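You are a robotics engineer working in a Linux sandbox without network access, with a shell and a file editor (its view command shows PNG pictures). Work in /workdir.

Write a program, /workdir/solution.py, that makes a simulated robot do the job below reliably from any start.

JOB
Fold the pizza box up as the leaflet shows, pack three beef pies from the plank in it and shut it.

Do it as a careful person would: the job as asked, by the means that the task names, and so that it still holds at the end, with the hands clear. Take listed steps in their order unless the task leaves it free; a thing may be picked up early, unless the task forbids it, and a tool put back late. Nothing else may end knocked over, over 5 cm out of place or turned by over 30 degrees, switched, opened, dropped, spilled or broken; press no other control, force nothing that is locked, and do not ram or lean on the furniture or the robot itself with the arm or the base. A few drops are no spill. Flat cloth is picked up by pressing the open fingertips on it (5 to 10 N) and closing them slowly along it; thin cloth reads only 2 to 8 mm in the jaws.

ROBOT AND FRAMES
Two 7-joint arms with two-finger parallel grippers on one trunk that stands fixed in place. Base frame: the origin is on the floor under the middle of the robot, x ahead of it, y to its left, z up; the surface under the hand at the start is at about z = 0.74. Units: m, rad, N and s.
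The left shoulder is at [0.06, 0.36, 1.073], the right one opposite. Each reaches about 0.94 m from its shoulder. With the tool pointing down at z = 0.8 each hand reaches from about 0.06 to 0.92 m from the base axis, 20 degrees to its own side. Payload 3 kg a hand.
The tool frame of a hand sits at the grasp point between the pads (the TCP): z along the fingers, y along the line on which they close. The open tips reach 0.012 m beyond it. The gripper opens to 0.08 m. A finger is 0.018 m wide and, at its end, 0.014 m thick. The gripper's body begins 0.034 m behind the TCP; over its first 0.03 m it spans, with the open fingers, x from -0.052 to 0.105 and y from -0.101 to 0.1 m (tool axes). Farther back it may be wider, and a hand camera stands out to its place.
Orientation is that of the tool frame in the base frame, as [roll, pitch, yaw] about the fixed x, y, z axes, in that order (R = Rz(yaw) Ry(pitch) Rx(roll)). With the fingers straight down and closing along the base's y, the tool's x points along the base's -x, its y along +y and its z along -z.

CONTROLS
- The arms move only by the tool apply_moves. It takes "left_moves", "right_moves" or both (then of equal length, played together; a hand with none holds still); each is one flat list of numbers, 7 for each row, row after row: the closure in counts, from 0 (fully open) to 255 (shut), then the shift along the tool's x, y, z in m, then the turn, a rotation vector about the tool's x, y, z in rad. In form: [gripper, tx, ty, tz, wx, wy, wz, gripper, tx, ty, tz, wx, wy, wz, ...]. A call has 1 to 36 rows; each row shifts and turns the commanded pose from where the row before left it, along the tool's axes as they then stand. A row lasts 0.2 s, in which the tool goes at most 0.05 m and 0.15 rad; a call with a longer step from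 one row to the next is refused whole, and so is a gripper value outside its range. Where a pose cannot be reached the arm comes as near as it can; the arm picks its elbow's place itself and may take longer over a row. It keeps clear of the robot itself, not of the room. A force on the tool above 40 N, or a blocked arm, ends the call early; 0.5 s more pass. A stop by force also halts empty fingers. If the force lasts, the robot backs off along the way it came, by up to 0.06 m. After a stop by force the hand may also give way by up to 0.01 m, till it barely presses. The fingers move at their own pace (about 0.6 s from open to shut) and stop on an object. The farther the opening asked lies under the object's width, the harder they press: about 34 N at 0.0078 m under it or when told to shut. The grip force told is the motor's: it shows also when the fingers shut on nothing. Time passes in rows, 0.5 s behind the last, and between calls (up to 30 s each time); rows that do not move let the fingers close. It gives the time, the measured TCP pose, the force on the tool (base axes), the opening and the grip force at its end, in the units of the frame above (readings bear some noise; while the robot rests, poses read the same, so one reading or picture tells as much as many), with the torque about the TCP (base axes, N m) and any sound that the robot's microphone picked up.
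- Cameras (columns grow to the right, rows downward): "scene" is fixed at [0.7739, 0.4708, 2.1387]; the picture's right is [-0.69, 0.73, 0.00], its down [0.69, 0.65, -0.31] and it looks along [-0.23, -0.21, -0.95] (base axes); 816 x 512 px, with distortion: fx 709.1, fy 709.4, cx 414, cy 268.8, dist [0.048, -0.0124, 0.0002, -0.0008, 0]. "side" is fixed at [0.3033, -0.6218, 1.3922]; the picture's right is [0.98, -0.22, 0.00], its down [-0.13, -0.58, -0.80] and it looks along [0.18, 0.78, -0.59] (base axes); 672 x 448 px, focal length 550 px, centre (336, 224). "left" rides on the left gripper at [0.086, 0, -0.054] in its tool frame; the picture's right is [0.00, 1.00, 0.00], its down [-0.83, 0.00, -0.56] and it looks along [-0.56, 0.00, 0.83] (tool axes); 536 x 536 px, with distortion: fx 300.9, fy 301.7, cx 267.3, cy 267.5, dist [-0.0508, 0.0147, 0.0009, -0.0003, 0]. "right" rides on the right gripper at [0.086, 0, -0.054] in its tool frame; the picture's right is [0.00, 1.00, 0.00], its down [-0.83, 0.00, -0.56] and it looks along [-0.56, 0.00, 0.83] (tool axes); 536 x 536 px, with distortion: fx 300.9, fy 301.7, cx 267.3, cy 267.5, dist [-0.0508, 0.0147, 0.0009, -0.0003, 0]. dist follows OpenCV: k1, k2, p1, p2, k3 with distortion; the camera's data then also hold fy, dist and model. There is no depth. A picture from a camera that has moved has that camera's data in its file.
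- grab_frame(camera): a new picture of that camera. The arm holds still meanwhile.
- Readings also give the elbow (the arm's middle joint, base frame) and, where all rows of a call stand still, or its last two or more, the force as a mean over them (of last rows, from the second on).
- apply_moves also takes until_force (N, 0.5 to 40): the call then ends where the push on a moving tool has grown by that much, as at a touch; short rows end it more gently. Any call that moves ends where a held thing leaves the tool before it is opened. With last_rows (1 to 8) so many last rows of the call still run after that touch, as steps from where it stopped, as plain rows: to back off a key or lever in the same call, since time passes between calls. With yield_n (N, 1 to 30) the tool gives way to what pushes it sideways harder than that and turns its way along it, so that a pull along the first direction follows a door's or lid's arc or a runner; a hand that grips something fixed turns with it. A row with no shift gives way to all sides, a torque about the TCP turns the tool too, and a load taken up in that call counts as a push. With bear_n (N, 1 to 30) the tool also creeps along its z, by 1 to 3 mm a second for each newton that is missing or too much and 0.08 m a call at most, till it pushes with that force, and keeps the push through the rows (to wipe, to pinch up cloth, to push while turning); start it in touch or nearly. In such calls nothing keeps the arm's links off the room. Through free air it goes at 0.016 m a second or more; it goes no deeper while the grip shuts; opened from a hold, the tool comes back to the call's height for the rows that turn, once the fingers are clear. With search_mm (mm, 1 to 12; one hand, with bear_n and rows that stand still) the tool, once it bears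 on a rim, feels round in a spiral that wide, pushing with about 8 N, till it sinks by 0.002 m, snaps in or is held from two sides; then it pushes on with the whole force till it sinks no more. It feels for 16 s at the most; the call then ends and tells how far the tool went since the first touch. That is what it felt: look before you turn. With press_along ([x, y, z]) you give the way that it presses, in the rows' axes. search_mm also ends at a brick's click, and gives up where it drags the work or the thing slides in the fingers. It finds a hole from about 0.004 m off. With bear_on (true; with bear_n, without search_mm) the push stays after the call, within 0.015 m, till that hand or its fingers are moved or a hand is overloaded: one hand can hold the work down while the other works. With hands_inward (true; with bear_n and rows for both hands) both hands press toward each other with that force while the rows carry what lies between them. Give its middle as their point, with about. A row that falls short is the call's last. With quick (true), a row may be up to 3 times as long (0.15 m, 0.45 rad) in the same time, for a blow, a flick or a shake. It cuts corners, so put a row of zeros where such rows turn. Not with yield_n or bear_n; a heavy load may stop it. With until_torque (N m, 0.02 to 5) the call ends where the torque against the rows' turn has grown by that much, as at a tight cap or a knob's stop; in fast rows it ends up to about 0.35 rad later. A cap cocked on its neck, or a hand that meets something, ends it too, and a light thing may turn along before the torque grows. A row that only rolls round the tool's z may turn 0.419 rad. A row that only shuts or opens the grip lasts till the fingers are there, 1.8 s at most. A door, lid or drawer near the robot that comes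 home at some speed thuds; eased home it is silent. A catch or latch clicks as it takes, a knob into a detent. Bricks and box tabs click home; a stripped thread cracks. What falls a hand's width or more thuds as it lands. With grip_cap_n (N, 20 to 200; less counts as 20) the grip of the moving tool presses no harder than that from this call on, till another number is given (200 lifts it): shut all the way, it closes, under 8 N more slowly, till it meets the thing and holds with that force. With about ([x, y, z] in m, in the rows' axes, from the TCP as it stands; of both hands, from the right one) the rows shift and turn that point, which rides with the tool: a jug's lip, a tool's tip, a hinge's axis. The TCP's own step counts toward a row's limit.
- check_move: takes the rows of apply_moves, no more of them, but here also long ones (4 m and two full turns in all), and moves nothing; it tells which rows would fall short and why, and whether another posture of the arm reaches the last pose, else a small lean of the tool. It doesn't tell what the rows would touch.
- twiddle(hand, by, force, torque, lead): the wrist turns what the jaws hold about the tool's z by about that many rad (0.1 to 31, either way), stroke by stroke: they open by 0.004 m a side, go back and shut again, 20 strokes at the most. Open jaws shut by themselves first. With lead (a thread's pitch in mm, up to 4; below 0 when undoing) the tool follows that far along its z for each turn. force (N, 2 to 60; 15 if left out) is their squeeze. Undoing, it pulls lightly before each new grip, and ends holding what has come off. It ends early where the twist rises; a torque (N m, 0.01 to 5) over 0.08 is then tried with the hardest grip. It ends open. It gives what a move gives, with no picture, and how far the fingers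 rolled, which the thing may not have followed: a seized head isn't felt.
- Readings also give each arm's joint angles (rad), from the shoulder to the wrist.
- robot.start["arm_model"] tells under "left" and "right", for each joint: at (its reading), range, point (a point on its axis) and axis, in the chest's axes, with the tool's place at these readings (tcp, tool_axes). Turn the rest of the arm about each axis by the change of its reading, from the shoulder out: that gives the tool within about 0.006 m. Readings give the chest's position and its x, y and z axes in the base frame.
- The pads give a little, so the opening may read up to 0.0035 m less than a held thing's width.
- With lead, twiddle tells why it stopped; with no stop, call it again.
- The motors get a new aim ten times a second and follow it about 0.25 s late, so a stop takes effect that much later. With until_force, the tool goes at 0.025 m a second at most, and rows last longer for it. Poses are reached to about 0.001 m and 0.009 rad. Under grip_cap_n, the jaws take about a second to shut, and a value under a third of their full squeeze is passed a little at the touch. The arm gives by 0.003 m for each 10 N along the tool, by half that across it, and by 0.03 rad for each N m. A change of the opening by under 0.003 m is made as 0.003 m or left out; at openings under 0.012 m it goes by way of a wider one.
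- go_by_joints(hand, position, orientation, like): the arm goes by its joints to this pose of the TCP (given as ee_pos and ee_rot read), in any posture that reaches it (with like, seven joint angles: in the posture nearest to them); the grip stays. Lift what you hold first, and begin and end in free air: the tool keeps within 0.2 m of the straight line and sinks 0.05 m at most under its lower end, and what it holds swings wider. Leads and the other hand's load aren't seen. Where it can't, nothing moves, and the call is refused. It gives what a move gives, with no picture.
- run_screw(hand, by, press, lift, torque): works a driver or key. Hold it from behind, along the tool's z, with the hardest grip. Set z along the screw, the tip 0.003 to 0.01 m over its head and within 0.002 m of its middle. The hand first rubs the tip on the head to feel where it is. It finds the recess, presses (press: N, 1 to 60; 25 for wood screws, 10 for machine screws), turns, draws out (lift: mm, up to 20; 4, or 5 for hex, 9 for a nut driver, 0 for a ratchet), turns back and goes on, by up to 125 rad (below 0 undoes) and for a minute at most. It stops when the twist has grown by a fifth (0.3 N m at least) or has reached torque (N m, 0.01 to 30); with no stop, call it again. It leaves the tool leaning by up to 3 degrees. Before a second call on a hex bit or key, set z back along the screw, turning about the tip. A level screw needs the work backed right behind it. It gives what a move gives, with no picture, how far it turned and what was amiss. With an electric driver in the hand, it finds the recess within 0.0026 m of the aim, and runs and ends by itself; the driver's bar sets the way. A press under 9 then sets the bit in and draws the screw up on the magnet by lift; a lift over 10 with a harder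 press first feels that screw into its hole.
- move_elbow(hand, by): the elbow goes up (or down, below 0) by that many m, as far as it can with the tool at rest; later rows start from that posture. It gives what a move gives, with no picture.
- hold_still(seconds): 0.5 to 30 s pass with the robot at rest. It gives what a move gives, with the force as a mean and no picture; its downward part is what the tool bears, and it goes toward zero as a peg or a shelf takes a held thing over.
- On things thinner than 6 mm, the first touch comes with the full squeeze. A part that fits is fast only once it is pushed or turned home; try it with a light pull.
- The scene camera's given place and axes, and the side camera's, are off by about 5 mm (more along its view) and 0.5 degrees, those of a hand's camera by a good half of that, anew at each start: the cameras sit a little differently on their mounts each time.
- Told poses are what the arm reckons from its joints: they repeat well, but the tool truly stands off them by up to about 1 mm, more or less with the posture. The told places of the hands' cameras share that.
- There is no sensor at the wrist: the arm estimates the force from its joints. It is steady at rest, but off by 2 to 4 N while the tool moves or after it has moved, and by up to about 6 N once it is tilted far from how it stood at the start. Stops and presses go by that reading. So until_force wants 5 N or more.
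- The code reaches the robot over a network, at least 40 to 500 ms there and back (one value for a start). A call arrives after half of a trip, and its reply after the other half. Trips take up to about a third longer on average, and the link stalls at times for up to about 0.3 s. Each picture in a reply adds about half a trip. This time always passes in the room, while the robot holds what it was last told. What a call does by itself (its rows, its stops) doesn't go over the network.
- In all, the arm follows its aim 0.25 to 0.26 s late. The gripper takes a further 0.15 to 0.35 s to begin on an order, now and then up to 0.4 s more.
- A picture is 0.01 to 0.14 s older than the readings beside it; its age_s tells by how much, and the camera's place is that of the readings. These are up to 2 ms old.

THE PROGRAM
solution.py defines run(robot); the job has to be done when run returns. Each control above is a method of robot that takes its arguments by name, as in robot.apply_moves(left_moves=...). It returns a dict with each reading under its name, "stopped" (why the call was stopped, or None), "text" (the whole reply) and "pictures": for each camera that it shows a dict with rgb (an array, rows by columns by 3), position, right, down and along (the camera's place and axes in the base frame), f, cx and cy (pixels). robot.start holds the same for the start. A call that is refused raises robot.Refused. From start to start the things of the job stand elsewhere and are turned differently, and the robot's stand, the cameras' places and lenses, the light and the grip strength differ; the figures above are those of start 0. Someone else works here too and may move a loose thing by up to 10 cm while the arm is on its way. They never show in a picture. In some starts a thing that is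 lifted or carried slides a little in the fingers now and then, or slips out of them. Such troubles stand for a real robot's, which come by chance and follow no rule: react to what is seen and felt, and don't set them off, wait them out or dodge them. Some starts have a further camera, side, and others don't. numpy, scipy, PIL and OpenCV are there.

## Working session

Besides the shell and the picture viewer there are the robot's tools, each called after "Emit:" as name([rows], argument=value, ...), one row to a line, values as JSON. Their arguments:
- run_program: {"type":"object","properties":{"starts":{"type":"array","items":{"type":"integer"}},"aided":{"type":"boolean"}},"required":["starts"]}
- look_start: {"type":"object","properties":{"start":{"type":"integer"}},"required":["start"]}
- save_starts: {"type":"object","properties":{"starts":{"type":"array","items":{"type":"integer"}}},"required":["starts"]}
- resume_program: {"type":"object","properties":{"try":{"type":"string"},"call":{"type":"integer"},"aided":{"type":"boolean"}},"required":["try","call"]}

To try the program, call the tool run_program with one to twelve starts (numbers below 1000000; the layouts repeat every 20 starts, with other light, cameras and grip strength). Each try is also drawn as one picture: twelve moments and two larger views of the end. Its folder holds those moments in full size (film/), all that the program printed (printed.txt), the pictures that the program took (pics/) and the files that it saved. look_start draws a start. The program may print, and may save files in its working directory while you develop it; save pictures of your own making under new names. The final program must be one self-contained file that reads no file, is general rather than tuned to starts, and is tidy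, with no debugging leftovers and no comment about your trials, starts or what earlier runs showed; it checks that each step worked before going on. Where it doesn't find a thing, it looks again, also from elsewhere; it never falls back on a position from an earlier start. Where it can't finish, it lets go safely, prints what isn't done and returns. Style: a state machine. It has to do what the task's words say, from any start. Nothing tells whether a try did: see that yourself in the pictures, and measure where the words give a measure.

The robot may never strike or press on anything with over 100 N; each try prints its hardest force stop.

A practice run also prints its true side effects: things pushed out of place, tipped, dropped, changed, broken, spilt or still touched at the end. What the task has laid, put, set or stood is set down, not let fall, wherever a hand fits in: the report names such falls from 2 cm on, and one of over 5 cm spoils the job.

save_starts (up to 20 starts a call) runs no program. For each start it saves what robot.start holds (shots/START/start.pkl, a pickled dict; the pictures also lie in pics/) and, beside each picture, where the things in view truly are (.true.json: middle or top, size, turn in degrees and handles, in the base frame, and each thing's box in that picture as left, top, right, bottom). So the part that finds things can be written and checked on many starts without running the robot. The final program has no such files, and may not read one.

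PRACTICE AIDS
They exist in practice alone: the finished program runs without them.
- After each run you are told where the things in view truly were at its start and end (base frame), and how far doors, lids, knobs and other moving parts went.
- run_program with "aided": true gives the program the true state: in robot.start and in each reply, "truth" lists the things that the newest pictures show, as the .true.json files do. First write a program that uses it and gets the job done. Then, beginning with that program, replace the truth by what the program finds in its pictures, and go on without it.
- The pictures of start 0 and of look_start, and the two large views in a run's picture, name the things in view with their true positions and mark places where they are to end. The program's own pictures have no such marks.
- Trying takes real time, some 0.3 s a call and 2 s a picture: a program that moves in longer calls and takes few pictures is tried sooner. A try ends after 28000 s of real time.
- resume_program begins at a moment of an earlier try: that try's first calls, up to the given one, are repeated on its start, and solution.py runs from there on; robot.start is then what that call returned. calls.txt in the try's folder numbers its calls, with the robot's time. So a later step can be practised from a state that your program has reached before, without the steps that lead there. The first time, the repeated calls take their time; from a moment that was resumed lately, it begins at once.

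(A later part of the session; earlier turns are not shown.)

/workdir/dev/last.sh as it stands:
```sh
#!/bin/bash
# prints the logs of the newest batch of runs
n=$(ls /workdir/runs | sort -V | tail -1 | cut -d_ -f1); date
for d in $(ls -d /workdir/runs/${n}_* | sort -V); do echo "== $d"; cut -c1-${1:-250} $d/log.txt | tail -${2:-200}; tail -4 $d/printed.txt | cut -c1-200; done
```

Emit:
run_program(starts=[0,1,2,3,4,5,6,7], aided=true)

```text
start 0: the program ran to its end; ended at 479 s after 283 calls; force stops 2, the hardest at 46 N; side effects: none; picture: runs/074_start0/film.png
truly, at the start (base frame, m): pizza box middle [0.433, 0.145, 0.741], turned -157.0 degrees; beef pie middle [0.491, 0.568, 0.766], turned 44.0 degrees; pizza box inside top [0.434, 0.143, 0.743], turned -157.0 degrees; beef pie middle [0.628, 0.427, 0.766], turned 124.0 degrees; beef pie middle [0.568, 0.506, 0.766], turned 84.0 degrees; pizza box left back ear middle [0.586, 0.079, 0.741], turned to 0.0 degrees (shut 90.0, open 0.0); pizza box back wall middle [0.48, 0.034, 0.741], turned to -0.0 degrees (shut 90.0, open 0.0); pizza box left side middle [0.54, 0.19, 0.741], turned to 0.0 degrees (shut 90.0, open 0.0); pizza box left lid wing middle [0.624, -0.035, 0.741], turned to 0.0 degrees (shut 90.0, open 0.0); pizza box lid middle [0.525, -0.073, 0.741], turned to 0.0 degrees (shut 90.0, open 0.0); box leaflet middle [0.774, 0.016, 0.873], turned -90.0 degrees; pizza box right back ear middle [0.374, -0.011, 0.741], turned to 0.0 degrees (shut 90.0, open 0.0); pizza box right side middle [0.327, 0.1, 0.741], turned to 0.0 degrees (shut 90.0, open 0.0); pizza box left front ear middle [0.492, 0.303, 0.741], turned to -0.0 degrees (shut 90.0, open 0.0); pizza box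 front wall middle [0.386, 0.256, 0.741], turned to -0.0 degrees (shut 90.0, open 0.0); pizza box right lid wing middle [0.429, -0.117, 0.741], turned to 0.0 degrees (shut 90.0, open 0.0)
truly, at the end (base frame, m): pizza box middle [0.411, 0.383, 0.741], turned -169.0 degrees; beef pie middle [0.436, 0.412, 0.757], turned 170.0 degrees; pizza box inside top [0.412, 0.382, 0.743], turned -169.0 degrees; beef pie middle [0.363, 0.392, 0.757], turned 127.0 degrees; beef pie middle [0.417, 0.34, 0.757], turned -31.0 degrees; pizza box wall top middle [0.394, 0.475, 0.79], turned to 75.3 degrees (shut 90.0, open 0.0); pizza box lid flap middle [0.469, 0.072, 0.8], turned to 97.5 degrees (shut 90.0, open 0.0); pizza box inner wall middle [0.395, 0.472, 0.768], turned to 103.6 degrees (shut 90.0, open 0.0); pizza box front wall middle [0.394, 0.479, 0.766], turned to 89.6 degrees (shut 90.0, open 0.0); pizza box right front ear middle [0.333, 0.464, 0.766], turned to 89.9 degrees (shut 90.0, open 0.0); pizza box left side middle [0.502, 0.4, 0.766], turned to 88.6 degrees (shut 90.0, open 0.0); pizza box right side middle [0.321, 0.367, 0.766], turned to 88.4 degrees (shut 90.0, open 0.0); pizza box left back ear middle [0.493, 0.304, 0.766], turned to 90.1 degrees (shut 90.0, open 0.0); pizza box right back ear middle [0.364, 0.281, 0.766], turned to 92.4 degrees (shut 90.0, open 0.0); pizza box lid middle [0.454, 0.153, 0.762], turned to 10.8 degrees (shut 90.0, open 0.0); pizza box left lid wing middle [0.549, 0.171, 0.779], turned to 58.9 degrees (shut 90.0, open 0.0)
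truly, parts that move: pizza box left back ear turns from 90 (shut) to 0 (open) degrees: 0 at the start, -3.2 to 156.3 on the way, 90.1 at the end; pizza box back wall turns from 90 (shut) to 0 (open) degrees: -0 at the start, -0.6 to 81.7 on the way, 1.5 at the end; pizza box left side turns from 90 (shut) to 0 (open) degrees: 0 at the start, 0 to 136.6 on the way, 88.6 at the end; pizza box left lid wing turns from 90 (shut) to 0 (open) degrees: 0 at the start, 0 to 122.5 on the way, 58.9 at the end; pizza box lid turns from 90 (shut) to 0 (open) degrees: 0 at the start, -1.9 to 42.1 on the way, 10.8 at the end; pizza box right back ear turns from 90 (shut) to 0 (open) degrees: 0 at the start, -1 to 158.9 on the way, 92.4 at the end; pizza box right side turns from 90 (shut) to 0 (open) degrees: 0 at the start, 0 to 135.1 on the way, 88.4 at the end; pizza box left front ear turns from 90 (shut) to 0 (open) degrees: -0 at the start, -3 to 157 on the way, 89.6 at the end
shut: stopped in row 31 (right hand): the force on the tool passed its limit at 46 N (the readings are from after the stop); the commanded pose is now the measured one
lid_up: stopped in row 15 (right hand): the arm was blocked (hand on the other arm); the commanded pose is now the measured one
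lid_up: stopped in row 4 (left hand): the force on the tool passed its limit at 40 N (the readings are from after the stop); the commanded pose is now the measured one

start 1: the program ran to its end; ended at 114 s after 81 calls; force stops 0; side effects: none; picture: runs/074_start1/film.png
truly, at the start (base frame, m): pizza box middle [0.531, 0.166, 0.741], turned -172.0 degrees; beef pie middle [0.501, 0.479, 0.766], turned 73.0 degrees; pizza box inside top [0.532, 0.165, 0.743], turned -172.0 degrees; beef pie middle [0.689, 0.423, 0.766], turned 153.0 degrees; beef pie middle [0.598, 0.463, 0.766], turned 113.0 degrees; pizza box back wall middle [0.549, 0.047, 0.741], turned to -0.0 degrees (shut 90.0, open 0.0); pizza box left back ear middle [0.663, 0.064, 0.741], turned to 0.0 degrees (shut 90.0, open 0.0); pizza box right back ear middle [0.434, 0.031, 0.741], turned to 0.0 degrees (shut 90.0, open 0.0); pizza box left side middle [0.646, 0.183, 0.741], turned to 0.0 degrees (shut 90.0, open 0.0); pizza box right side middle [0.417, 0.15, 0.741], turned to 0.0 degrees (shut 90.0, open 0.0); pizza box lid middle [0.565, -0.068, 0.741], turned to 0.0 degrees (shut 90.0, open 0.0); pizza box left lid wing middle [0.671, -0.055, 0.741], turned to 0.0 degrees (shut 90.0, open 0.0); pizza box right lid wing middle [0.461, -0.086, 0.741], turned to 0.0 degrees (shut 90.0, open 0.0); pizza box front wall middle [0.514, 0.286, 0.741], turned to -0.0 degrees (shut 90.0, open 0.0); pizza box wall top middle [0.51, 0.313, 0.741], turned to -0.0 degrees (shut 90.0, open 0.0); pizza box left front ear middle [0.628, 0.304, 0.741], turned to -0.0 degrees (shut 90.0, open 0.0)
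truly, at the end (base frame, m): pizza box middle [0.466, -0.019, 0.742], turned 180.0 degrees; beef pie middle [0.501, 0.479, 0.766], turned 73.0 degrees; pizza box inside top [0.466, -0.021, 0.743], turned 180.0 degrees; beef pie middle [0.689, 0.423, 0.766], turned 153.0 degrees; beef pie middle [0.598, 0.463, 0.766], turned 113.0 degrees; pizza box right back ear middle [0.35, -0.139, 0.742], turned to 0.2 degrees (shut 90.0, open 0.0); pizza box left front ear middle [0.581, 0.103, 0.742], turned to 0.5 degrees (shut 90.0, open 0.0); pizza box back wall middle [0.466, -0.14, 0.742], turned to 0.0 degrees (shut 90.0, open 0.0); pizza box front wall middle [0.466, 0.102, 0.742], turned to -0.0 degrees (shut 90.0, open 0.0); pizza box wall top middle [0.466, 0.129, 0.741], turned to 0.0 degrees (shut 90.0, open 0.0); pizza box inner wall middle [0.466, 0.156, 0.742], turned to 0.1 degrees (shut 90.0, open 0.0); pizza box right lid wing middle [0.36, -0.258, 0.742], turned to 0.0 degrees (shut 90.0, open 0.0); pizza box lid middle [0.466, -0.255, 0.742], turned to 0.0 degrees (shut 90.0, open 0.0); pizza box right side middle [0.35, -0.019, 0.742], turned to 0.0 degrees (shut 90.0, open 0.0); pizza box left side middle [0.582, -0.019, 0.742], turned to -0.0 degrees (shut 90.0, open 0.0); pizza box left back ear middle [0.581, -0.139, 0.742], turned to 0.2 degrees (shut 90.0, open 0.0)
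truly, parts that move: pizza box back wall turns from 90 (shut) to 0 (open) degrees: -0 at the start, -0 to -0 on the way, 0 at the end; pizza box left back ear turns from 90 (shut) to 0 (open) degrees: 0 at the start, 0 to 0.2 on the way, 0.2 at the end; pizza box right back ear turns from 90 (shut) to 0 (open) degrees: 0 at the start, 0 to 0.2 on the way, 0.2 at the end; pizza box left side turns from 90 (shut) to 0 (open) degrees: 0 at the start, 0 to 0 on the way, -0 at the end; pizza box right side turns from 90 (shut) to 0 (open) degrees: 0 at the start, 0 to 0 on the way, 0 at the end; pizza box lid turns from 90 (shut) to 0 (open) degrees: 0 at the start, 0 to 0.3 on the way, 0 at the end; pizza box left lid wing turns from 90 (shut) to 0 (open) degrees: 0 at the start, 0 to 0 on the way, 0 at the end; pizza box right lid wing turns from 90 (shut) to 0 (open) degrees: 0 at the start, 0 to 0 on the way, 0 at the end
sides: a finger did not come down on the bare table
sides: a finger did not come down on the bare table
sides: a finger did not come down on the bare table

start 2: the program ran to its end; ended at 296 s after 173 calls; force stops 0; side effects: none; picture: runs/074_start2/film.png
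truly, at the start (base frame, m): pizza box middle [0.652, 0.174, 0.741], turned 174.0 degrees; beef pie middle [0.641, 0.607, 0.766], turned 166.0 degrees; pizza box inside top [0.652, 0.172, 0.743], turned 174.0 degrees; beef pie middle [0.544, 0.626, 0.766], turned 126.0 degrees; beef pie middle [0.446, 0.621, 0.766], turned 86.0 degrees; pizza box right back ear middle [0.524, 0.067, 0.741], turned to 0.0 degrees (shut 90.0, open 0.0); pizza box back wall middle [0.639, 0.054, 0.741], turned to -0.0 degrees (shut 90.0, open 0.0); pizza box right lid wing middle [0.52, -0.052, 0.741], turned to 0.0 degrees (shut 90.0, open 0.0); pizza box lid middle [0.626, -0.061, 0.741], turned to 0.0 degrees (shut 90.0, open 0.0); plank middle [0.544, 0.62, 0.746], turned -94.0 degrees; pizza box right side middle [0.537, 0.187, 0.741], turned to 0.0 degrees (shut 90.0, open 0.0); pizza box left back ear middle [0.753, 0.042, 0.741], turned to 0.0 degrees (shut 90.0, open 0.0); pizza box left lid wing middle [0.73, -0.076, 0.741], turned to 0.0 degrees (shut 90.0, open 0.0); pizza box lid flap middle [0.613, -0.171, 0.741], turned to 0.0 degrees (shut 90.0, open 0.0); pizza box left side middle [0.767, 0.161, 0.741], turned to 0.0 degrees (shut 90.0, open 0.0); pizza box right front ear middle [0.551, 0.309, 0.741], turned to -0.0 degrees (shut 90.0, open 0.0)
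truly, at the end (base frame, m): pizza box middle [0.497, -0.019, 0.742], turned -179.0 degrees; beef pie middle [0.641, 0.607, 0.766], turned 166.0 degrees; pizza box inside top [0.497, -0.021, 0.743], turned -179.0 degrees; beef pie middle [0.544, 0.626, 0.766], turned 126.0 degrees; beef pie middle [0.446, 0.621, 0.766], turned 86.0 degrees; pizza box right back ear middle [0.433, -0.113, 0.766], turned to 90.4 degrees (shut 90.0, open 0.0); pizza box lid flap middle [0.501, -0.367, 0.742], turned to 0.1 degrees (shut 90.0, open 0.0); pizza box back wall middle [0.499, -0.14, 0.742], turned to -0.1 degrees (shut 90.0, open 0.0); pizza box right side middle [0.405, -0.02, 0.766], turned to 88.7 degrees (shut 90.0, open 0.0); pizza box left back ear middle [0.563, -0.112, 0.766], turned to 90.0 degrees (shut 90.0, open 0.0); pizza box right lid wing middle [0.394, -0.26, 0.742], turned to 0.2 degrees (shut 90.0, open 0.0); pizza box left lid wing middle [0.606, -0.258, 0.742], turned to 0.2 degrees (shut 90.0, open 0.0); pizza box lid middle [0.5, -0.256, 0.741], turned to 0.1 degrees (shut 90.0, open 0.0); pizza box left side middle [0.589, -0.019, 0.766], turned to 88.7 degrees (shut 90.0, open 0.0); pizza box wall top middle [0.496, 0.074, 0.79], turned to 79.8 degrees (shut 90.0, open 0.0); pizza box inner wall middle [0.496, 0.07, 0.767], turned to 99.2 degrees (shut 90.0, open 0.0)
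truly, parts that move: pizza box right back ear turns from 90 (shut) to 0 (open) degrees: 0 at the start, 0 to 156.8 on the way, 90.4 at the end; pizza box back wall turns from 90 (shut) to 0 (open) degrees: -0 at the start, -0.5 to 0.2 on the way, -0.1 at the end; pizza box right lid wing turns from 90 (shut) to 0 (open) degrees: 0 at the start, 0 to 0.2 on the way, 0.2 at the end; pizza box lid turns from 90 (shut) to 0 (open) degrees: 0 at the start, -0.2 to 0.4 on the way, 0.1 at the end; pizza box right side turns from 90 (shut) to 0 (open) degrees: 0 at the start, 0 to 133.1 on the way, 88.7 at the end; pizza box left back ear turns from 90 (shut) to 0 (open) degrees: 0 at the start, -7.6 to 156.4 on the way, 90 at the end; pizza box left lid wing turns from 90 (shut) to 0 (open) degrees: 0 at the start, 0 to 0.2 on the way, 0.2 at the end; pizza box lid flap turns from 90 (shut) to 0 (open) degrees: 0 at the start, -0.1 to 0.1 on the way, 0.1 at the end
sides: a finger did not come down on the bare table
sides: a finger did not come down on the bare table
wings: a finger did not come down on the bare table

start 3: the program ran to its end; ended at 290 s after 164 calls; force stops 2, the hardest at 49 N; side effects: none; picture: runs/074_start3/film.png
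truly, at the start (base frame, m): pizza box middle [0.437, 0.067, 0.741], turned -173.0 degrees; beef pie middle [0.401, 0.397, 0.766], turned -26.0 degrees; pizza box inside top [0.437, 0.066, 0.743], turned -173.0 degrees; beef pie middle [0.492, 0.359, 0.766], turned -66.0 degrees; beef pie middle [0.589, 0.344, 0.766], turned -106.0 degrees; plank middle [0.493, 0.365, 0.746], turned 74.0 degrees; pizza box left side middle [0.552, 0.082, 0.741], turned to 0.0 degrees (shut 90.0, open 0.0); pizza box back wall middle [0.453, -0.052, 0.741], turned to -0.0 degrees (shut 90.0, open 0.0); pizza box left back ear middle [0.567, -0.037, 0.741], turned to 0.0 degrees (shut 90.0, open 0.0); pizza box front wall middle [0.421, 0.187, 0.741], turned to -0.0 degrees (shut 90.0, open 0.0); pizza box left front ear middle [0.535, 0.204, 0.741], turned to -0.0 degrees (shut 90.0, open 0.0); pizza box right side middle [0.322, 0.052, 0.741], turned to 0.0 degrees (shut 90.0, open 0.0); pizza box wall top middle [0.418, 0.214, 0.741], turned to -0.0 degrees (shut 90.0, open 0.0); pizza box inner wall middle [0.414, 0.241, 0.741], turned to 0.0 degrees (shut 90.0, open 0.0); pizza box right back ear middle [0.338, -0.067, 0.741], turned to 0.0 degrees (shut 90.0, open 0.0); pizza box right front ear middle [0.306, 0.174, 0.741], turned to -0.0 degrees (shut 90.0, open 0.0)
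truly, at the end (base frame, m): pizza box middle [0.439, -0.145, 0.741], turned 178.0 degrees; beef pie middle [0.401, 0.397, 0.766], turned -26.0 degrees; pizza box inside top [0.439, -0.147, 0.743], turned 178.0 degrees; beef pie middle [0.492, 0.359, 0.766], turned -66.0 degrees; beef pie middle [0.589, 0.344, 0.766], turned -106.0 degrees; pizza box inner wall middle [0.442, -0.043, 0.794], turned to 55.5 degrees (shut 90.0, open 0.0); pizza box wall top middle [0.443, -0.02, 0.783], turned to 52.7 degrees (shut 90.0, open 0.0); pizza box front wall middle [0.443, -0.034, 0.761], turned to 52.0 degrees (shut 90.0, open 0.0); pizza box right front ear middle [0.375, -0.051, 0.77], turned to 91.1 degrees (shut 90.0, open 0.0); pizza box left front ear middle [0.508, -0.055, 0.77], turned to 91.3 degrees (shut 90.0, open 0.0); pizza box left back ear middle [0.504, -0.24, 0.769], turned to 90.9 degrees (shut 90.0, open 0.0); pizza box right back ear middle [0.367, -0.235, 0.77], turned to 91.7 degrees (shut 90.0, open 0.0); pizza box back wall middle [0.435, -0.266, 0.741], turned to 0.0 degrees (shut 90.0, open 0.0); pizza box lid middle [0.431, -0.382, 0.741], turned to -0.0 degrees (shut 90.0, open 0.0); pizza box left lid wing middle [0.536, -0.388, 0.742], turned to 0.2 degrees (shut 90.0, open 0.0); pizza box right lid wing middle [0.325, -0.381, 0.742], turned to 0.2 degrees (shut 90.0, open 0.0)
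truly, parts that move: pizza box left side turns from 90 (shut) to 0 (open) degrees: 0 at the start, 0 to 138.2 on the way, 81.6 at the end; pizza box back wall turns from 90 (shut) to 0 (open) degrees: -0 at the start, -0.6 to 3.5 on the way, 0 at the end; pizza box left back ear turns from 90 (shut) to 0 (open) degrees: 0 at the start, -5.6 to 157.1 on the way, 90.9 at the end; pizza box front wall turns from 90 (shut) to 0 (open) degrees: -0 at the start, -0.1 to 90.7 on the way, 52 at the end; pizza box left front ear turns from 90 (shut) to 0 (open) degrees: -0 at the start, -5.4 to 157.3 on the way, 91.3 at the end; pizza box right side turns from 90 (shut) to 0 (open) degrees: 0 at the start, 0 to 135.1 on the way, 79.7 at the end; pizza box wall top turns from 90 (shut) to 0 (open) degrees: -0 at the start, -0.3 to 96.4 on the way, 52.7 at the end; pizza box inner wall turns from 90 (shut) to 0 (open) degrees: 0 at the start, 0 to 96.5 on the way, 55.5 at the end
roll: stopped in row 16 (left hand): the force on the tool passed its limit at 49 N (the readings are from after the stop); the commanded pose is now the measured one
roll: stopped in row 17 (left hand): the force on the tool passed its limit at 43 N (the readings are from after the stop); the commanded pose is now the measured one

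start 4: the program ran to its end; ended at 500 s after 276 calls; force stops 1, the hardest at 40 N; side effects: none; picture: runs/074_start4/film.png
truly, at the start (base frame, m): pizza box middle [0.448, 0.072, 0.741], turned 180.0 degrees; beef pie middle [0.466, 0.363, 0.766], turned -23.0 degrees; pizza box inside top [0.448, 0.07, 0.743], turned 180.0 degrees; beef pie middle [0.656, 0.318, 0.766], turned -103.0 degrees; beef pie middle [0.558, 0.329, 0.766], turned -63.0 degrees; box leaflet middle [0.73, -0.061, 0.873], turned -86.0 degrees; pizza box left back ear middle [0.562, -0.049, 0.741], turned to 0.0 degrees (shut 90.0, open 0.0); pizza box left side middle [0.563, 0.071, 0.741], turned to 0.0 degrees (shut 90.0, open 0.0); pizza box back wall middle [0.447, -0.049, 0.741], turned to -0.0 degrees (shut 90.0, open 0.0); pizza box left lid wing middle [0.552, -0.168, 0.741], turned to 0.0 degrees (shut 90.0, open 0.0); pizza box left front ear middle [0.564, 0.193, 0.741], turned to -0.0 degrees (shut 90.0, open 0.0); pizza box lid middle [0.446, -0.164, 0.741], turned to 0.0 degrees (shut 90.0, open 0.0); pizza box front wall middle [0.449, 0.193, 0.741], turned to -0.0 degrees (shut 90.0, open 0.0); plank middle [0.56, 0.335, 0.746], turned 77.0 degrees; pizza box wall top middle [0.449, 0.22, 0.741], turned to -0.0 degrees (shut 90.0, open 0.0); pizza box inner wall middle [0.449, 0.247, 0.741], turned to 0.0 degrees (shut 90.0, open 0.0)
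truly, at the end (base frame, m): pizza box inside top [0.448, 0.026, 0.743], turned -180.0 degrees; pizza box wall top middle [0.447, 0.121, 0.79], turned to 79.3 degrees (shut 90.0, open 0.0); pizza box lid middle [0.448, 0.023, 0.789], turned to 89.6 degrees (shut 90.0, open 0.0); pizza box lid flap middle [0.447, 0.111, 0.77], turned to 99.4 degrees (shut 90.0, open 0.0); pizza box inner wall middle [0.447, 0.117, 0.767], turned to 99.7 degrees (shut 90.0, open 0.0); pizza box front wall middle [0.447, 0.124, 0.766], turned to 89.5 degrees (shut 90.0, open 0.0); pizza box right lid wing middle [0.36, 0.026, 0.771], turned to 87.6 degrees (shut 90.0, open 0.0); pizza box left lid wing middle [0.535, 0.026, 0.771], turned to 87.6 degrees (shut 90.0, open 0.0); pizza box right side middle [0.356, 0.027, 0.766], turned to 89.1 degrees (shut 90.0, open 0.0); pizza box left side middle [0.54, 0.027, 0.766], turned to 89.1 degrees (shut 90.0, open 0.0); pizza box back wall middle [0.448, -0.069, 0.766], turned to 90.5 degrees (shut 90.0, open 0.0); pizza box right back ear middle [0.383, -0.066, 0.766], turned to 90.0 degrees (shut 90.0, open 0.0); plank middle [0.56, 0.335, 0.746], turned 77.0 degrees; box leaflet middle [0.73, -0.061, 0.873], turned -86.0 degrees
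truly, parts that move: pizza box left back ear turns from 90 (shut) to 0 (open) degrees: 0 at the start, -9.7 to 157.3 on the way, 90.7 at the end; pizza box left side turns from 90 (shut) to 0 (open) degrees: 0 at the start, 0 to 140.6 on the way, 89.1 at the end; pizza box back wall turns from 90 (shut) to 0 (open) degrees: -0 at the start, -0.6 to 90.5 on the way, 90.5 at the end; pizza box left lid wing turns from 90 (shut) to 0 (open) degrees: 0 at the start, 0 to 94.9 on the way, 87.6 at the end; pizza box left front ear turns from 90 (shut) to 0 (open) degrees: -0 at the start, -9.4 to 156.6 on the way, 89.9 at the end; pizza box lid turns from 90 (shut) to 0 (open) degrees: 0 at the start, -2 to 89.6 on the way, 89.6 at the end; pizza box front wall turns from 90 (shut) to 0 (open) degrees: -0 at the start, -0.6 to 90.4 on the way, 89.5 at the end; pizza box wall top turns from 90 (shut) to 0 (open) degrees: -0 at the start, -0.2 to 89.7 on the way, 79.3 at the end
flap: stopped in row 12 (left hand): the force on the tool passed its limit at 40 N (the readings are from after the stop); the commanded pose is now the measured one
The box is folded, packed and shut.

start 5: the program ran to its end; ended at 270 s after 149 calls; force stops 3, the hardest at 49 N; side effects: none; picture: runs/074_start5/film.png
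truly, at the start (base frame, m): pizza box middle [0.467, 0.004, 0.741], turned 159.0 degrees; beef pie middle [0.364, 0.327, 0.766], turned 92.0 degrees; pizza box inside top [0.467, 0.003, 0.743], turned 159.0 degrees; beef pie middle [0.462, 0.342, 0.766], turned 132.0 degrees; beef pie middle [0.56, 0.333, 0.766], turned 172.0 degrees; pizza box left side middle [0.575, -0.036, 0.741], turned to 0.0 degrees (shut 90.0, open 0.0); pizza box left front ear middle [0.618, 0.078, 0.741], turned to -0.0 degrees (shut 90.0, open 0.0); pizza box front wall middle [0.51, 0.117, 0.741], turned to -0.0 degrees (shut 90.0, open 0.0); pizza box wall top middle [0.519, 0.143, 0.741], turned to -0.0 degrees (shut 90.0, open 0.0); pizza box inner wall middle [0.529, 0.168, 0.741], turned to 0.0 degrees (shut 90.0, open 0.0); plank middle [0.462, 0.336, 0.746], turned -88.0 degrees; box leaflet middle [0.855, -0.004, 0.873], turned -74.0 degrees; pizza box left back ear middle [0.533, -0.149, 0.741], turned to 0.0 degrees (shut 90.0, open 0.0); pizza box back wall middle [0.425, -0.109, 0.741], turned to -0.0 degrees (shut 90.0, open 0.0); pizza box right side middle [0.359, 0.045, 0.741], turned to 0.0 degrees (shut 90.0, open 0.0); pizza box right front ear middle [0.402, 0.16, 0.741], turned to -0.0 degrees (shut 90.0, open 0.0)
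truly, at the end (base frame, m): pizza box middle [0.439, -0.147, 0.741], turned 180.0 degrees; beef pie middle [0.364, 0.327, 0.766], turned 92.0 degrees; pizza box inside top [0.439, -0.149, 0.743], turned 180.0 degrees; beef pie middle [0.462, 0.342, 0.766], turned 132.0 degrees; beef pie middle [0.56, 0.333, 0.766], turned 172.0 degrees; pizza box inner wall middle [0.439, -0.044, 0.795], turned to 51.5 degrees (shut 90.0, open 0.0); pizza box wall top middle [0.439, -0.022, 0.783], turned to 52.7 degrees (shut 90.0, open 0.0); pizza box front wall middle [0.439, -0.035, 0.761], turned to 52.0 degrees (shut 90.0, open 0.0); pizza box right back ear middle [0.369, -0.239, 0.77], turned to 91.5 degrees (shut 90.0, open 0.0); pizza box right front ear middle [0.372, -0.054, 0.77], turned to 90.4 degrees (shut 90.0, open 0.0); pizza box left back ear middle [0.507, -0.24, 0.769], turned to 90.6 degrees (shut 90.0, open 0.0); pizza box left front ear middle [0.505, -0.054, 0.77], turned to 90.7 degrees (shut 90.0, open 0.0); pizza box right side middle [0.343, -0.147, 0.765], turned to 79.8 degrees (shut 90.0, open 0.0); pizza box left side middle [0.534, -0.147, 0.765], turned to 81.6 degrees (shut 90.0, open 0.0); pizza box back wall middle [0.438, -0.268, 0.741], turned to 0.0 degrees (shut 90.0, open 0.0); pizza box lid middle [0.438, -0.383, 0.741], turned to -0.0 degrees (shut 90.0, open 0.0)
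truly, parts that move: pizza box left side turns from 90 (shut) to 0 (open) degrees: 0 at the start, 0 to 138.2 on the way, 81.6 at the end; pizza box left front ear turns from 90 (shut) to 0 (open) degrees: -0 at the start, -5.5 to 157 on the way, 90.7 at the end; pizza box front wall turns from 90 (shut) to 0 (open) degrees: -0 at the start, -0.1 to 90.9 on the way, 52 at the end; pizza box wall top turns from 90 (shut) to 0 (open) degrees: -0 at the start, -0.2 to 97 on the way, 52.7 at the end; pizza box inner wall turns from 90 (shut) to 0 (open) degrees: 0 at the start, 0 to 90.1 on the way, 51.5 at the end; pizza box left back ear turns from 90 (shut) to 0 (open) degrees: 0 at the start, -5.7 to 156.4 on the way, 90.6 at the end; pizza box back wall turns from 90 (shut) to 0 (open) degrees: -0 at the start, -0.6 to 3.5 on the way, 0 at the end; pizza box right side turns from 90 (shut) to 0 (open) degrees: 0 at the start, 0 to 135.4 on the way, 79.8 at the end
roll: stopped in row 3 (left hand): the force on the tool passed its limit at 40 N (the readings are from after the stop); the commanded pose is now the measured one
roll: stopped in row 16 (left hand): the force on the tool passed its limit at 49 N (the readings are from after the stop); the commanded pose is now the measured one
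roll: stopped in row 16 (left hand): the force on the tool passed its limit at 45 N (the readings are from after the stop); the commanded pose is now the measured one

start 6: the program ran to its end; ended at 342 s after 182 calls; force stops 2, the hardest at 40 N; side effects: none; picture: runs/074_start6/film.png
truly, at the start (base frame, m): pizza box middle [0.437, 0.114, 0.741], turned 174.0 degrees; beef pie middle [0.481, 0.493, 0.766], turned -34.0 degrees; pizza box inside top [0.436, 0.112, 0.743], turned 174.0 degrees; beef pie middle [0.572, 0.532, 0.766], turned -74.0 degrees; beef pie middle [0.384, 0.477, 0.766], turned 6.0 degrees; plank middle [0.48, 0.498, 0.746], turned 106.0 degrees; pizza box left side middle [0.552, 0.101, 0.741], turned to 0.0 degrees (shut 90.0, open 0.0); pizza box back wall middle [0.424, -0.007, 0.741], turned to -0.0 degrees (shut 90.0, open 0.0); pizza box left back ear middle [0.539, -0.018, 0.741], turned to 0.0 degrees (shut 90.0, open 0.0); pizza box right side middle [0.322, 0.126, 0.741], turned to 0.0 degrees (shut 90.0, open 0.0); pizza box front wall middle [0.449, 0.234, 0.741], turned to -0.0 degrees (shut 90.0, open 0.0); pizza box right back ear middle [0.309, 0.006, 0.741], turned to 0.0 degrees (shut 90.0, open 0.0); pizza box left front ear middle [0.564, 0.223, 0.741], turned to -0.0 degrees (shut 90.0, open 0.0); pizza box lid middle [0.412, -0.121, 0.741], turned to 0.0 degrees (shut 90.0, open 0.0); pizza box wall top middle [0.452, 0.261, 0.741], turned to -0.0 degrees (shut 90.0, open 0.0); pizza box left lid wing middle [0.517, -0.136, 0.741], turned to 0.0 degrees (shut 90.0, open 0.0)
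truly, at the end (base frame, m): pizza box middle [0.475, -0.016, 0.742], turned 178.0 degrees; beef pie middle [0.481, 0.493, 0.766], turned -34.0 degrees; pizza box inside top [0.475, -0.018, 0.743], turned 178.0 degrees; beef pie middle [0.572, 0.532, 0.766], turned -74.0 degrees; beef pie middle [0.384, 0.477, 0.766], turned 6.0 degrees; pizza box wall top middle [0.479, 0.077, 0.79], turned to 80.8 degrees (shut 90.0, open 0.0); pizza box inner wall middle [0.479, 0.073, 0.767], turned to 98.3 degrees (shut 90.0, open 0.0); pizza box front wall middle [0.479, 0.08, 0.766], turned to 89.5 degrees (shut 90.0, open 0.0); pizza box left front ear middle [0.542, 0.075, 0.766], turned to 89.6 degrees (shut 90.0, open 0.0); pizza box right side middle [0.383, -0.012, 0.766], turned to 88.9 degrees (shut 90.0, open 0.0); pizza box lid middle [0.465, -0.252, 0.741], turned to 0.0 degrees (shut 90.0, open 0.0); pizza box right lid wing middle [0.362, -0.251, 0.752], turned to 32.1 degrees (shut 90.0, open 0.0); pizza box left lid wing middle [0.556, -0.259, 0.76], turned to 78.8 degrees (shut 90.0, open 0.0); pizza box left side middle [0.567, -0.02, 0.766], turned to 88.9 degrees (shut 90.0, open 0.0); pizza box right back ear middle [0.406, -0.107, 0.766], turned to 90.1 degrees (shut 90.0, open 0.0); pizza box back wall middle [0.47, -0.137, 0.742], turned to -0.0 degrees (shut 90.0, open 0.0)
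truly, parts that move: pizza box left side turns from 90 (shut) to 0 (open) degrees: 0 at the start, 0 to 137.3 on the way, 88.9 at the end; pizza box back wall turns from 90 (shut) to 0 (open) degrees: -0 at the start, -0.6 to 0.3 on the way, -0 at the end; pizza box left back ear turns from 90 (shut) to 0 (open) degrees: 0 at the start, -4.2 to 157.1 on the way, 90.2 at the end; pizza box right side turns from 90 (shut) to 0 (open) degrees: 0 at the start, 0 to 137.3 on the way, 88.9 at the end; pizza box front wall turns from 90 (shut) to 0 (open) degrees: -0 at the start, -0.2 to 90.6 on the way, 89.5 at the end; pizza box right back ear turns from 90 (shut) to 0 (open) degrees: 0 at the start, -4.2 to 155.9 on the way, 90.1 at the end; pizza box left front ear turns from 90 (shut) to 0 (open) degrees: -0 at the start, -4.1 to 156.1 on the way, 89.6 at the end; pizza box lid turns from 90 (shut) to 0 (open) degrees: 0 at the start, -0.7 to 0.2 on the way, 0 at the end
sides: stopped in row 5 (right hand): the force on the tool passed its limit at 40 N (the readings are from after the stop); the commanded pose is now the measured one
letting go: stopped in row 4 (left hand): the force on the tool passed its limit at 40 N (the readings are from after the stop); the commanded pose is now the measured one
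Not finished: the step "wings" did not succeed, and the steps after it are not done.

start 7: the program ran to its end; ended at 315 s after 161 calls; force stops 2, the hardest at 44 N; side effects: none; picture: runs/074_start7/film.png
truly, at the start (base frame, m): pizza box middle [0.418, -0.062, 0.741], turned -167.0 degrees; beef pie middle [0.47, 0.28, 0.766], turned 64.0 degrees; pizza box inside top [0.419, -0.064, 0.743], turned -167.0 degrees; beef pie middle [0.524, 0.468, 0.766], turned -16.0 degrees; beef pie middle [0.508, 0.37, 0.766], turned 24.0 degrees; box leaflet middle [0.789, -0.04, 0.873], turned -93.0 degrees; pizza box left side middle [0.531, -0.036, 0.741], turned to 0.0 degrees (shut 90.0, open 0.0); pizza box left back ear middle [0.558, -0.153, 0.741], turned to 0.0 degrees (shut 90.0, open 0.0); plank middle [0.502, 0.372, 0.746], turned 164.0 degrees; pizza box left front ear middle [0.503, 0.083, 0.741], turned to -0.0 degrees (shut 90.0, open 0.0); pizza box back wall middle [0.446, -0.18, 0.741], turned to -0.0 degrees (shut 90.0, open 0.0); pizza box left lid wing middle [0.576, -0.271, 0.741], turned to 0.0 degrees (shut 90.0, open 0.0); pizza box front wall middle [0.391, 0.055, 0.741], turned to -0.0 degrees (shut 90.0, open 0.0); pizza box wall top middle [0.384, 0.082, 0.741], turned to -0.0 degrees (shut 90.0, open 0.0); pizza box inner wall middle [0.378, 0.108, 0.741], turned to 0.0 degrees (shut 90.0, open 0.0); pizza box lid middle [0.473, -0.292, 0.741], turned to 0.0 degrees (shut 90.0, open 0.0)
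truly, at the end (base frame, m): pizza box middle [0.437, -0.143, 0.741], turned 179.0 degrees; beef pie middle [0.47, 0.28, 0.766], turned 64.0 degrees; pizza box inside top [0.437, -0.144, 0.743], turned 179.0 degrees; beef pie middle [0.524, 0.468, 0.766], turned -16.0 degrees; beef pie middle [0.508, 0.37, 0.766], turned 24.0 degrees; pizza box inner wall middle [0.439, -0.04, 0.794], turned to 59.6 degrees (shut 90.0, open 0.0); pizza box wall top middle [0.439, -0.017, 0.783], turned to 47.6 degrees (shut 90.0, open 0.0); pizza box front wall middle [0.439, -0.031, 0.761], turned to 52.1 degrees (shut 90.0, open 0.0); pizza box right front ear middle [0.372, -0.049, 0.77], turned to 92.1 degrees (shut 90.0, open 0.0); pizza box left front ear middle [0.505, -0.051, 0.77], turned to 90.8 degrees (shut 90.0, open 0.0); pizza box left back ear middle [0.504, -0.237, 0.769], turned to 90.8 degrees (shut 90.0, open 0.0); pizza box right back ear middle [0.366, -0.234, 0.77], turned to 91.4 degrees (shut 90.0, open 0.0); pizza box back wall middle [0.435, -0.264, 0.741], turned to -0.0 degrees (shut 90.0, open 0.0); pizza box lid middle [0.433, -0.379, 0.741], turned to 0.0 degrees (shut 90.0, open 0.0); pizza box left lid wing middle [0.538, -0.384, 0.742], turned to 0.3 degrees (shut 90.0, open 0.0); pizza box right lid wing middle [0.327, -0.38, 0.742], turned to 0.2 degrees (shut 90.0, open 0.0)
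truly, parts that move: pizza box left side turns from 90 (shut) to 0 (open) degrees: 0 at the start, 0 to 137.3 on the way, 81.1 at the end; pizza box left back ear turns from 90 (shut) to 0 (open) degrees: 0 at the start, -4.2 to 156.3 on the way, 90.8 at the end; pizza box left front ear turns from 90 (shut) to 0 (open) degrees: -0 at the start, -4.1 to 155.8 on the way, 90.8 at the end; pizza box back wall turns from 90 (shut) to 0 (open) degrees: -0 at the start, -0.8 to 3.6 on the way, -0 at the end; pizza box left lid wing turns from 90 (shut) to 0 (open) degrees: 0 at the start, 0 to 0.3 on the way, 0.3 at the end; pizza box front wall turns from 90 (shut) to 0 (open) degrees: -0 at the start, -0.1 to 90.7 on the way, 52.1 at the end; pizza box wall top turns from 90 (shut) to 0 (open) degrees: -0 at the start, -0.2 to 88.8 on the way, 47.6 at the end; pizza box inner wall turns from 90 (shut) to 0 (open) degrees: 0 at the start, 0 to 103.2 on the way, 59.6 at the end
roll: stopped in row 15 (left hand): the force on the tool passed its limit at 44 N (the readings are from after the stop); the commanded pose is now the measured one
roll: stopped in row 16 (left hand): the force on the tool passed its limit at 41 N (the readings are from after the stop); the commanded pose is now the measured one
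```

```bash
cd /workdir; dev/last.sh 170 | grep -vE "^(pie|held|first|calib|find) "
```

```text
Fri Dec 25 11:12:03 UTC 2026
== /workdir/runs/074_start0
feel          t=20 box 433 145 22.9 
place         t=43 box 436 -19 -0.2 
sides         t=77 box 438 -18 -0.3 fS=80 nS=79 fFe=-1
back_ears     t=117 box 438 -18 -0.2 fS=73 nS=74 fBe=90 nBe=93
front_ears    t=156 box 438 -18 -0.2 fS=76 nS=76 fFe=91 nFe=91
front         t=189 box 439 -19 -0.0 front=37 top=1 inner=34
  NOTE t=216 heard: click, click
roll          t=222 box 440 -18 -0.3 fS=89 nS=89 front=90 top=80 inner=99
wings         t=248 box 452 -17 -0.7 fW=61 nW=36
flap          t=286 box 453 -17 -0.8 flap=101
lid_off_table t=316 box 454 -18 -0.6 back=12 lid=-2 flap=99
lid_up        t=349 box 454 -19 -0.6 back=35 lid=7
pack          t=367 box 454 -19 -0.6 
pack          t=386 box 454 -19 -0.6 
pack          t=409 box 454 -19 -0.6 
STOP 424 shut_lid/shut l[-99 69 134] e[0 0 0] F[-4 -0 2] w0 r[106 74 148] e[0 0 0] F[-2 -0 9] w0 elb 3 -81 y299 nW=70 fW=109 lid=42 top=75 nBe=95 inner=104
    stopped in row 31 (right hand): the force on the tool passed its limit at 46 N (the readings are from after th
  TROUBLE stopped in row 31 (right hand): the force on the tool passed its limit at 46 N (
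shut          t=430 box 463 18 -9.4 top=75 inner=104 back=32 lid=14 nW=77
shut          t=452 box 411 383 10.5 back=1 lid=11 fW=59 nW=43 flap=98
STOP 457 raise_lid/lid_up r[-2 -404 162] e[0 0 0] F[3 -2 -3] w0 elb 3 -78 y289 
    stopped in row 15 (right hand): the arm was blocked (hand on the other arm); the commanded pose is now the mea right hand out of reach, approached as far as the arm c
  TROUBLE stopped in row 15 (right hand): the arm was blocked (hand on the other arm); the
  NOTE t=458 the left forearm leant on something, up to 9 N
lid_up        t=465 box 411 383 10.4 
STOP 475 press/hold_tray l[1 46 39] e[0 0 0] F[1 0 3] w80 elb -82 -65 y309 
    stopped in row 4 (left hand): the force on the tool passed its limit at 40 N (the readings are from after the 
  TROUBLE stopped in row 4 (left hand): the force on the tool passed its limit at 40 N (th
shut: stopped in row 31 (right hand): the force on the tool passed its limit at 46 N (the readings are from after the stop); the commanded pose is now the measured one
lid_up: stopped in row 15 (right hand): the arm was blocked (hand on the other arm); the commanded pose is now the measured one
lid_up: stopped in row 4 (left hand): the force on the tool passed its limit at 40 N (the readings are from after the stop); the commanded pose is now the measured one
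== /workdir/runs/074_start1
feel          t=40 box 531 166 8.3 
place         t=66 box 466 -19 0.0 
  TROUBLE a finger did not come down on the bare table
sides         t=83 box 466 -19 0.0 
  TROUBLE a finger did not come down on the bare table
sides         t=100 box 466 -19 0.0 
  TROUBLE a finger did not come down on the bare table
sides: a finger did not come down on the bare table
sides: a finger did not come down on the bare table
sides: a finger did not come down on the bare table
== /workdir/runs/074_start2
feel          t=48 box 652 174 -6.5 
place         t=74 box 495 -20 0.0 
  TROUBLE a finger did not come down on the bare table
sides         t=88 box 495 -20 0.0 
  TROUBLE a finger did not come down on the bare table
sides         t=103 box 495 -20 0.0 
sides         t=137 box 497 -19 0.3 fS=82 nS=78 fFe=-1
back_ears     t=177 box 497 -20 0.4 fS=75 nS=73 fBe=91 nBe=91
front_ears    t=217 box 498 -19 0.3 fS=77 nS=75 fFe=91 nFe=92
front         t=250 box 499 -20 0.5 front=35 top=4 inner=34
  NOTE t=277 heard: click, click
roll          t=284 box 497 -19 0.6 fS=89 nS=89 fFe=90 nFe=90 front=90 top=80 inner=99
  TROUBLE a finger did not come down on the bare table
sides: a finger did not come down on the bare table
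sides: a finger did not come down on the bare table
wings: a finger did not come down on the bare table
== /workdir/runs/074_start3
feel          t=19 box 437 68 7.4 
place         t=36 box 436 -19 -0.1 
sides         t=69 box 438 -19 0.0 fS=81 nS=79 fFe=-1
back_ears     t=107 box 438 -19 0.0 fS=75 nS=73 fBe=91 nBe=92
front_ears    t=146 box 438 -19 0.0 fS=77 nS=75 fFe=91 nFe=91
front         t=180 box 440 -19 0.1 front=36 top=1 inner=35
roll          t=224 box 438 -13 -0.1 fS=82 nS=80 fFe=88 nFe=88 front=51 top=52 inner=56
STOP 244 roll_front/roll l[3 85 41] e[0 0 0] F[3 1 0] w23 elb 71 -51 y299 front=56 fFe=92 nFe=92 nBe=94 fBe=91 fS=82 back=0 nS=80
    stopped in row 16 (left hand): the force on the tool passed its limit at 49 N (the readings are from after the
  TROUBLE stopped in row 16 (left hand): the force on the tool passed its limit at 49 N (t
roll          t=255 box 438 -79 -1.0 fFe=91 nFe=91
STOP 275 roll_front/roll l[4 85 41] e[0 0 0] F[0 2 -2] w23 elb 76 -38 y271 front=56 nBe=94 fBe=91 nS=80 back=-0 fS=82
    stopped in row 17 (left hand): the force on the tool passed its limit at 43 N (the readings are from after the
  TROUBLE stopped in row 17 (left hand): the force on the tool passed its limit at 43 N (t
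roll          t=286 box 439 -145 -1.9 
  TROUBLE None
roll: stopped in row 16 (left hand): the force on the tool passed its limit at 49 N (the readings are from after the stop); the commanded pose is now the measured one
roll: stopped in row 17 (left hand): the force on the tool passed its limit at 43 N (the readings are from after the stop); the commanded pose is now the measured one
== /workdir/runs/074_start4
feel          t=25 box 448 72 -0.4 
place         t=43 box 435 -19 -0.0 
sides         t=77 box 439 -19 0.1 fS=83 nS=76
back_ears     t=117 box 439 -19 0.2 fS=76 nS=71 fBe=91 nBe=91
front_ears    t=158 box 439 -19 0.1 fS=78 nS=74 fFe=91 nFe=91
front         t=192 box 441 -20 0.4 front=39 top=4 inner=31
  NOTE t=230 heard: click, click
roll          t=238 box 439 -20 0.2 fS=89 nS=89 front=90 top=79 inner=100
wings         t=265 box 441 -19 -0.2 fW=44 nW=43
STOP 282 lift_edge/fold_flap r[-0 -365 38] e[0 0 0] F[2 -1 1] w20 elb 63 19 y159 flap=15
    stopped in row 12 (left hand): the force on the tool passed its limit at 40 N (the readings are from after the
  TROUBLE stopped in row 12 (left hand): the force on the tool passed its limit at 40 N (t
flap          t=291 box 444 -19 -0.3 flap=12
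flap          t=323 box 445 -18 -0.3 flap=102
lid_off_table t=355 box 445 -19 -0.5 back=12 lid=-2 flap=99
lid_up        t=392 box 446 -19 -0.3 back=34 lid=8
pack          t=413 box 446 -19 -0.3 
pack          t=435 box 446 -19 -0.3 
pack          t=459 box 446 -19 -0.3 
shut          t=483 box 448 29 0.0 back=90 lid=74 fW=87 nW=87
press         t=498 box 448 27 0.2 lid=90
flap: stopped in row 12 (left hand): the force on the tool passed its limit at 40 N (the readings are from after the stop); the commanded pose is now the measured one
The box is folded, packed and shut.
== /workdir/runs/074_start5
feel          t=19 box 467 5 -20.6 
place         t=39 box 435 -19 0.0 
sides         t=71 box 437 -18 0.2 fS=81 nS=80 nFe=-1
back_ears     t=109 box 437 -18 0.2 fS=75 nS=74 fBe=91 nBe=91
front_ears    t=147 box 437 -18 0.1 fS=77 fFe=91 nFe=90
front         t=178 box 438 -18 0.3 front=38 top=1 inner=33
STOP 206 seat_tabs/roll l[1 94 18] e[0 0 0] F[1 -1 0] w18 elb 56 -50 y277 inner=90 top=78 fFe=90 nFe=90
    stopped in row 3 (left hand): the force on the tool passed its limit at 40 N (the readings are from after the 
  TROUBLE stopped in row 3 (left hand): the force on the tool passed its limit at 40 N (th
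roll          t=216 box 437 -20 0.0 fS=82 nS=80 fFe=88 nFe=88 fBe=86 nBe=89 front=51 top=53 inner=52
STOP 235 roll_front/roll l[2 89 41] e[0 0 0] F[1 -1 1] w23 elb 58 -78 y286 front=58 nFe=87 fBe=100 nBe=96 back=0 fS=83 nS=81
    stopped in row 16 (left hand): the force on the tool passed its limit at 49 N (the readings are from after the
  TROUBLE stopped in row 16 (left hand): the force on the tool passed its limit at 49 N (t
roll          t=245 box 438 -81 0.2 fBe=91 nBe=92
STOP 263 roll_front/roll l[3 85 41] e[0 0 0] F[0 -0 0] w23 elb 64 -68 y260 front=57 fFe=92 nFe=92 nBe=96 fBe=94 back=0 fS=82 nS=80
    stopped in row 16 (left hand): the force on the tool passed its limit at 45 N (the readings are from after the
  TROUBLE stopped in row 16 (left hand): the force on the tool passed its limit at 45 N (t
roll: stopped in row 3 (left hand): the force on the tool passed its limit at 40 N (the readings are from after the stop); the commanded pose is now the measured one
roll: stopped in row 16 (left hand): the force on the tool passed its limit at 49 N (the readings are from after the stop); the commanded pose is now the measured one
roll: stopped in row 16 (left hand): the force on the tool passed its limit at 45 N (the readings are from after the stop); the commanded pose is now the measured one
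== /workdir/runs/074_start6
feel          t=25 box 437 114 -6.1 
place         t=47 box 435 -20 0.2 
STOP 58 buckle/fold_sides l[148 -0 14] e[0 0 0] F[1 1 1] w40 r[-149 1 13] e[0 0 0] F[-1 -0 -0] w40 elb 41 -29 y230 
    stopped in row 5 (right hand): the force on the tool passed its limit at 40 N (the readings are from after the
  TROUBLE stopped in row 5 (right hand): the force on the tool passed its limit at 40 N (t
STOP 60 back_out/let_go l[151 -0 14] e[0 0 0] F[-0 1 -0] w40 r[-151 1 13] e[0 0 0] F[-0 -1 0] w40 elb 41 -29 y230 
    stopped in row 4 (left hand): the force on the tool passed its limit at 40 N (the readings are from after the 
sides         t=64 box 435 -20 0.3 
sides         t=100 box 436 -20 0.5 fS=81 nS=81 fFe=-1
back_ears     t=142 box 436 -20 0.6 fS=73 nS=73 fBe=91 nBe=91
front_ears    t=184 box 437 -20 0.5 fS=76 nS=76 fFe=90 nFe=92
front         t=221 box 438 -20 0.8 front=37 inner=33
  NOTE t=253 heard: click, click
roll          t=261 box 438 -20 0.6 fS=89 nS=89 nFe=90 front=90 top=81 inner=98
wings         t=292 box 436 -17 -1.0 
wings         t=320 box 451 -16 -1.4 fW=68 nW=32
wings         t=337 box 475 -16 -2.3 fW=79
  TROUBLE None
sides: stopped in row 5 (right hand): the force on the tool passed its limit at 40 N (the readings are from after the stop); the commanded pose is now the measured one
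letting go: stopped in row 4 (left hand): the force on the tool passed its limit at 40 N (the readings are from after the stop); the commanded pose is now the measured one
Not finished: the step "wings" did not succeed, and the steps after it are not done.
== /workdir/runs/074_start7
feel          t=25 box 418 -62 13.3 
place         t=43 box 435 -19 -0.1 
sides         t=80 box 437 -19 -0.2 fS=81 nS=80
back_ears     t=121 box 437 -20 -0.0 fS=74 nS=73 fBe=91 nBe=91
front_ears    t=163 box 437 -20 -0.1 nS=76 fFe=91 nFe=92
front         t=198 box 438 -20 0.1 front=38 inner=34
roll          t=244 box 437 -15 -0.2 fS=81 nS=80 fFe=88 nFe=88 front=51 top=48 inner=60
STOP 266 roll_front/roll l[4 88 42] e[0 0 0] F[0 0 0] w23 elb 56 -54 y287 front=56 nBe=94 fBe=93 back=-0 nS=80 fS=82
    stopped in row 15 (left hand): the force on the tool passed its limit at 44 N (the readings are from after the
  TROUBLE stopped in row 15 (left hand): the force on the tool passed its limit at 44 N (t
roll          t=277 box 438 -77 -0.7 fFe=91 nFe=90
STOP 298 roll_front/roll l[3 86 42] e[0 0 0] F[1 0 1] w23 elb 63 -41 y262 front=56 inner=60 nFe=92 nBe=93 fBe=91 fS=81 back=0 nS=80
    stopped in row 16 (left hand): the force on the tool passed its limit at 41 N (the readings are from after the
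  TROUBLE stopped in row 16 (left hand): the force on the tool passed its limit at 41 N (t
roll          t=309 box 437 -143 -1.1 nFe=92
  TROUBLE None
roll: stopped in row 15 (left hand): the force on the tool passed its limit at 44 N (the readings are from after the stop); the commanded pose is now the measured one
roll: stopped in row 16 (left hand): the force on the tool passed its limit at 41 N (the readings are from after the stop); the commanded pose is now the measured one
```

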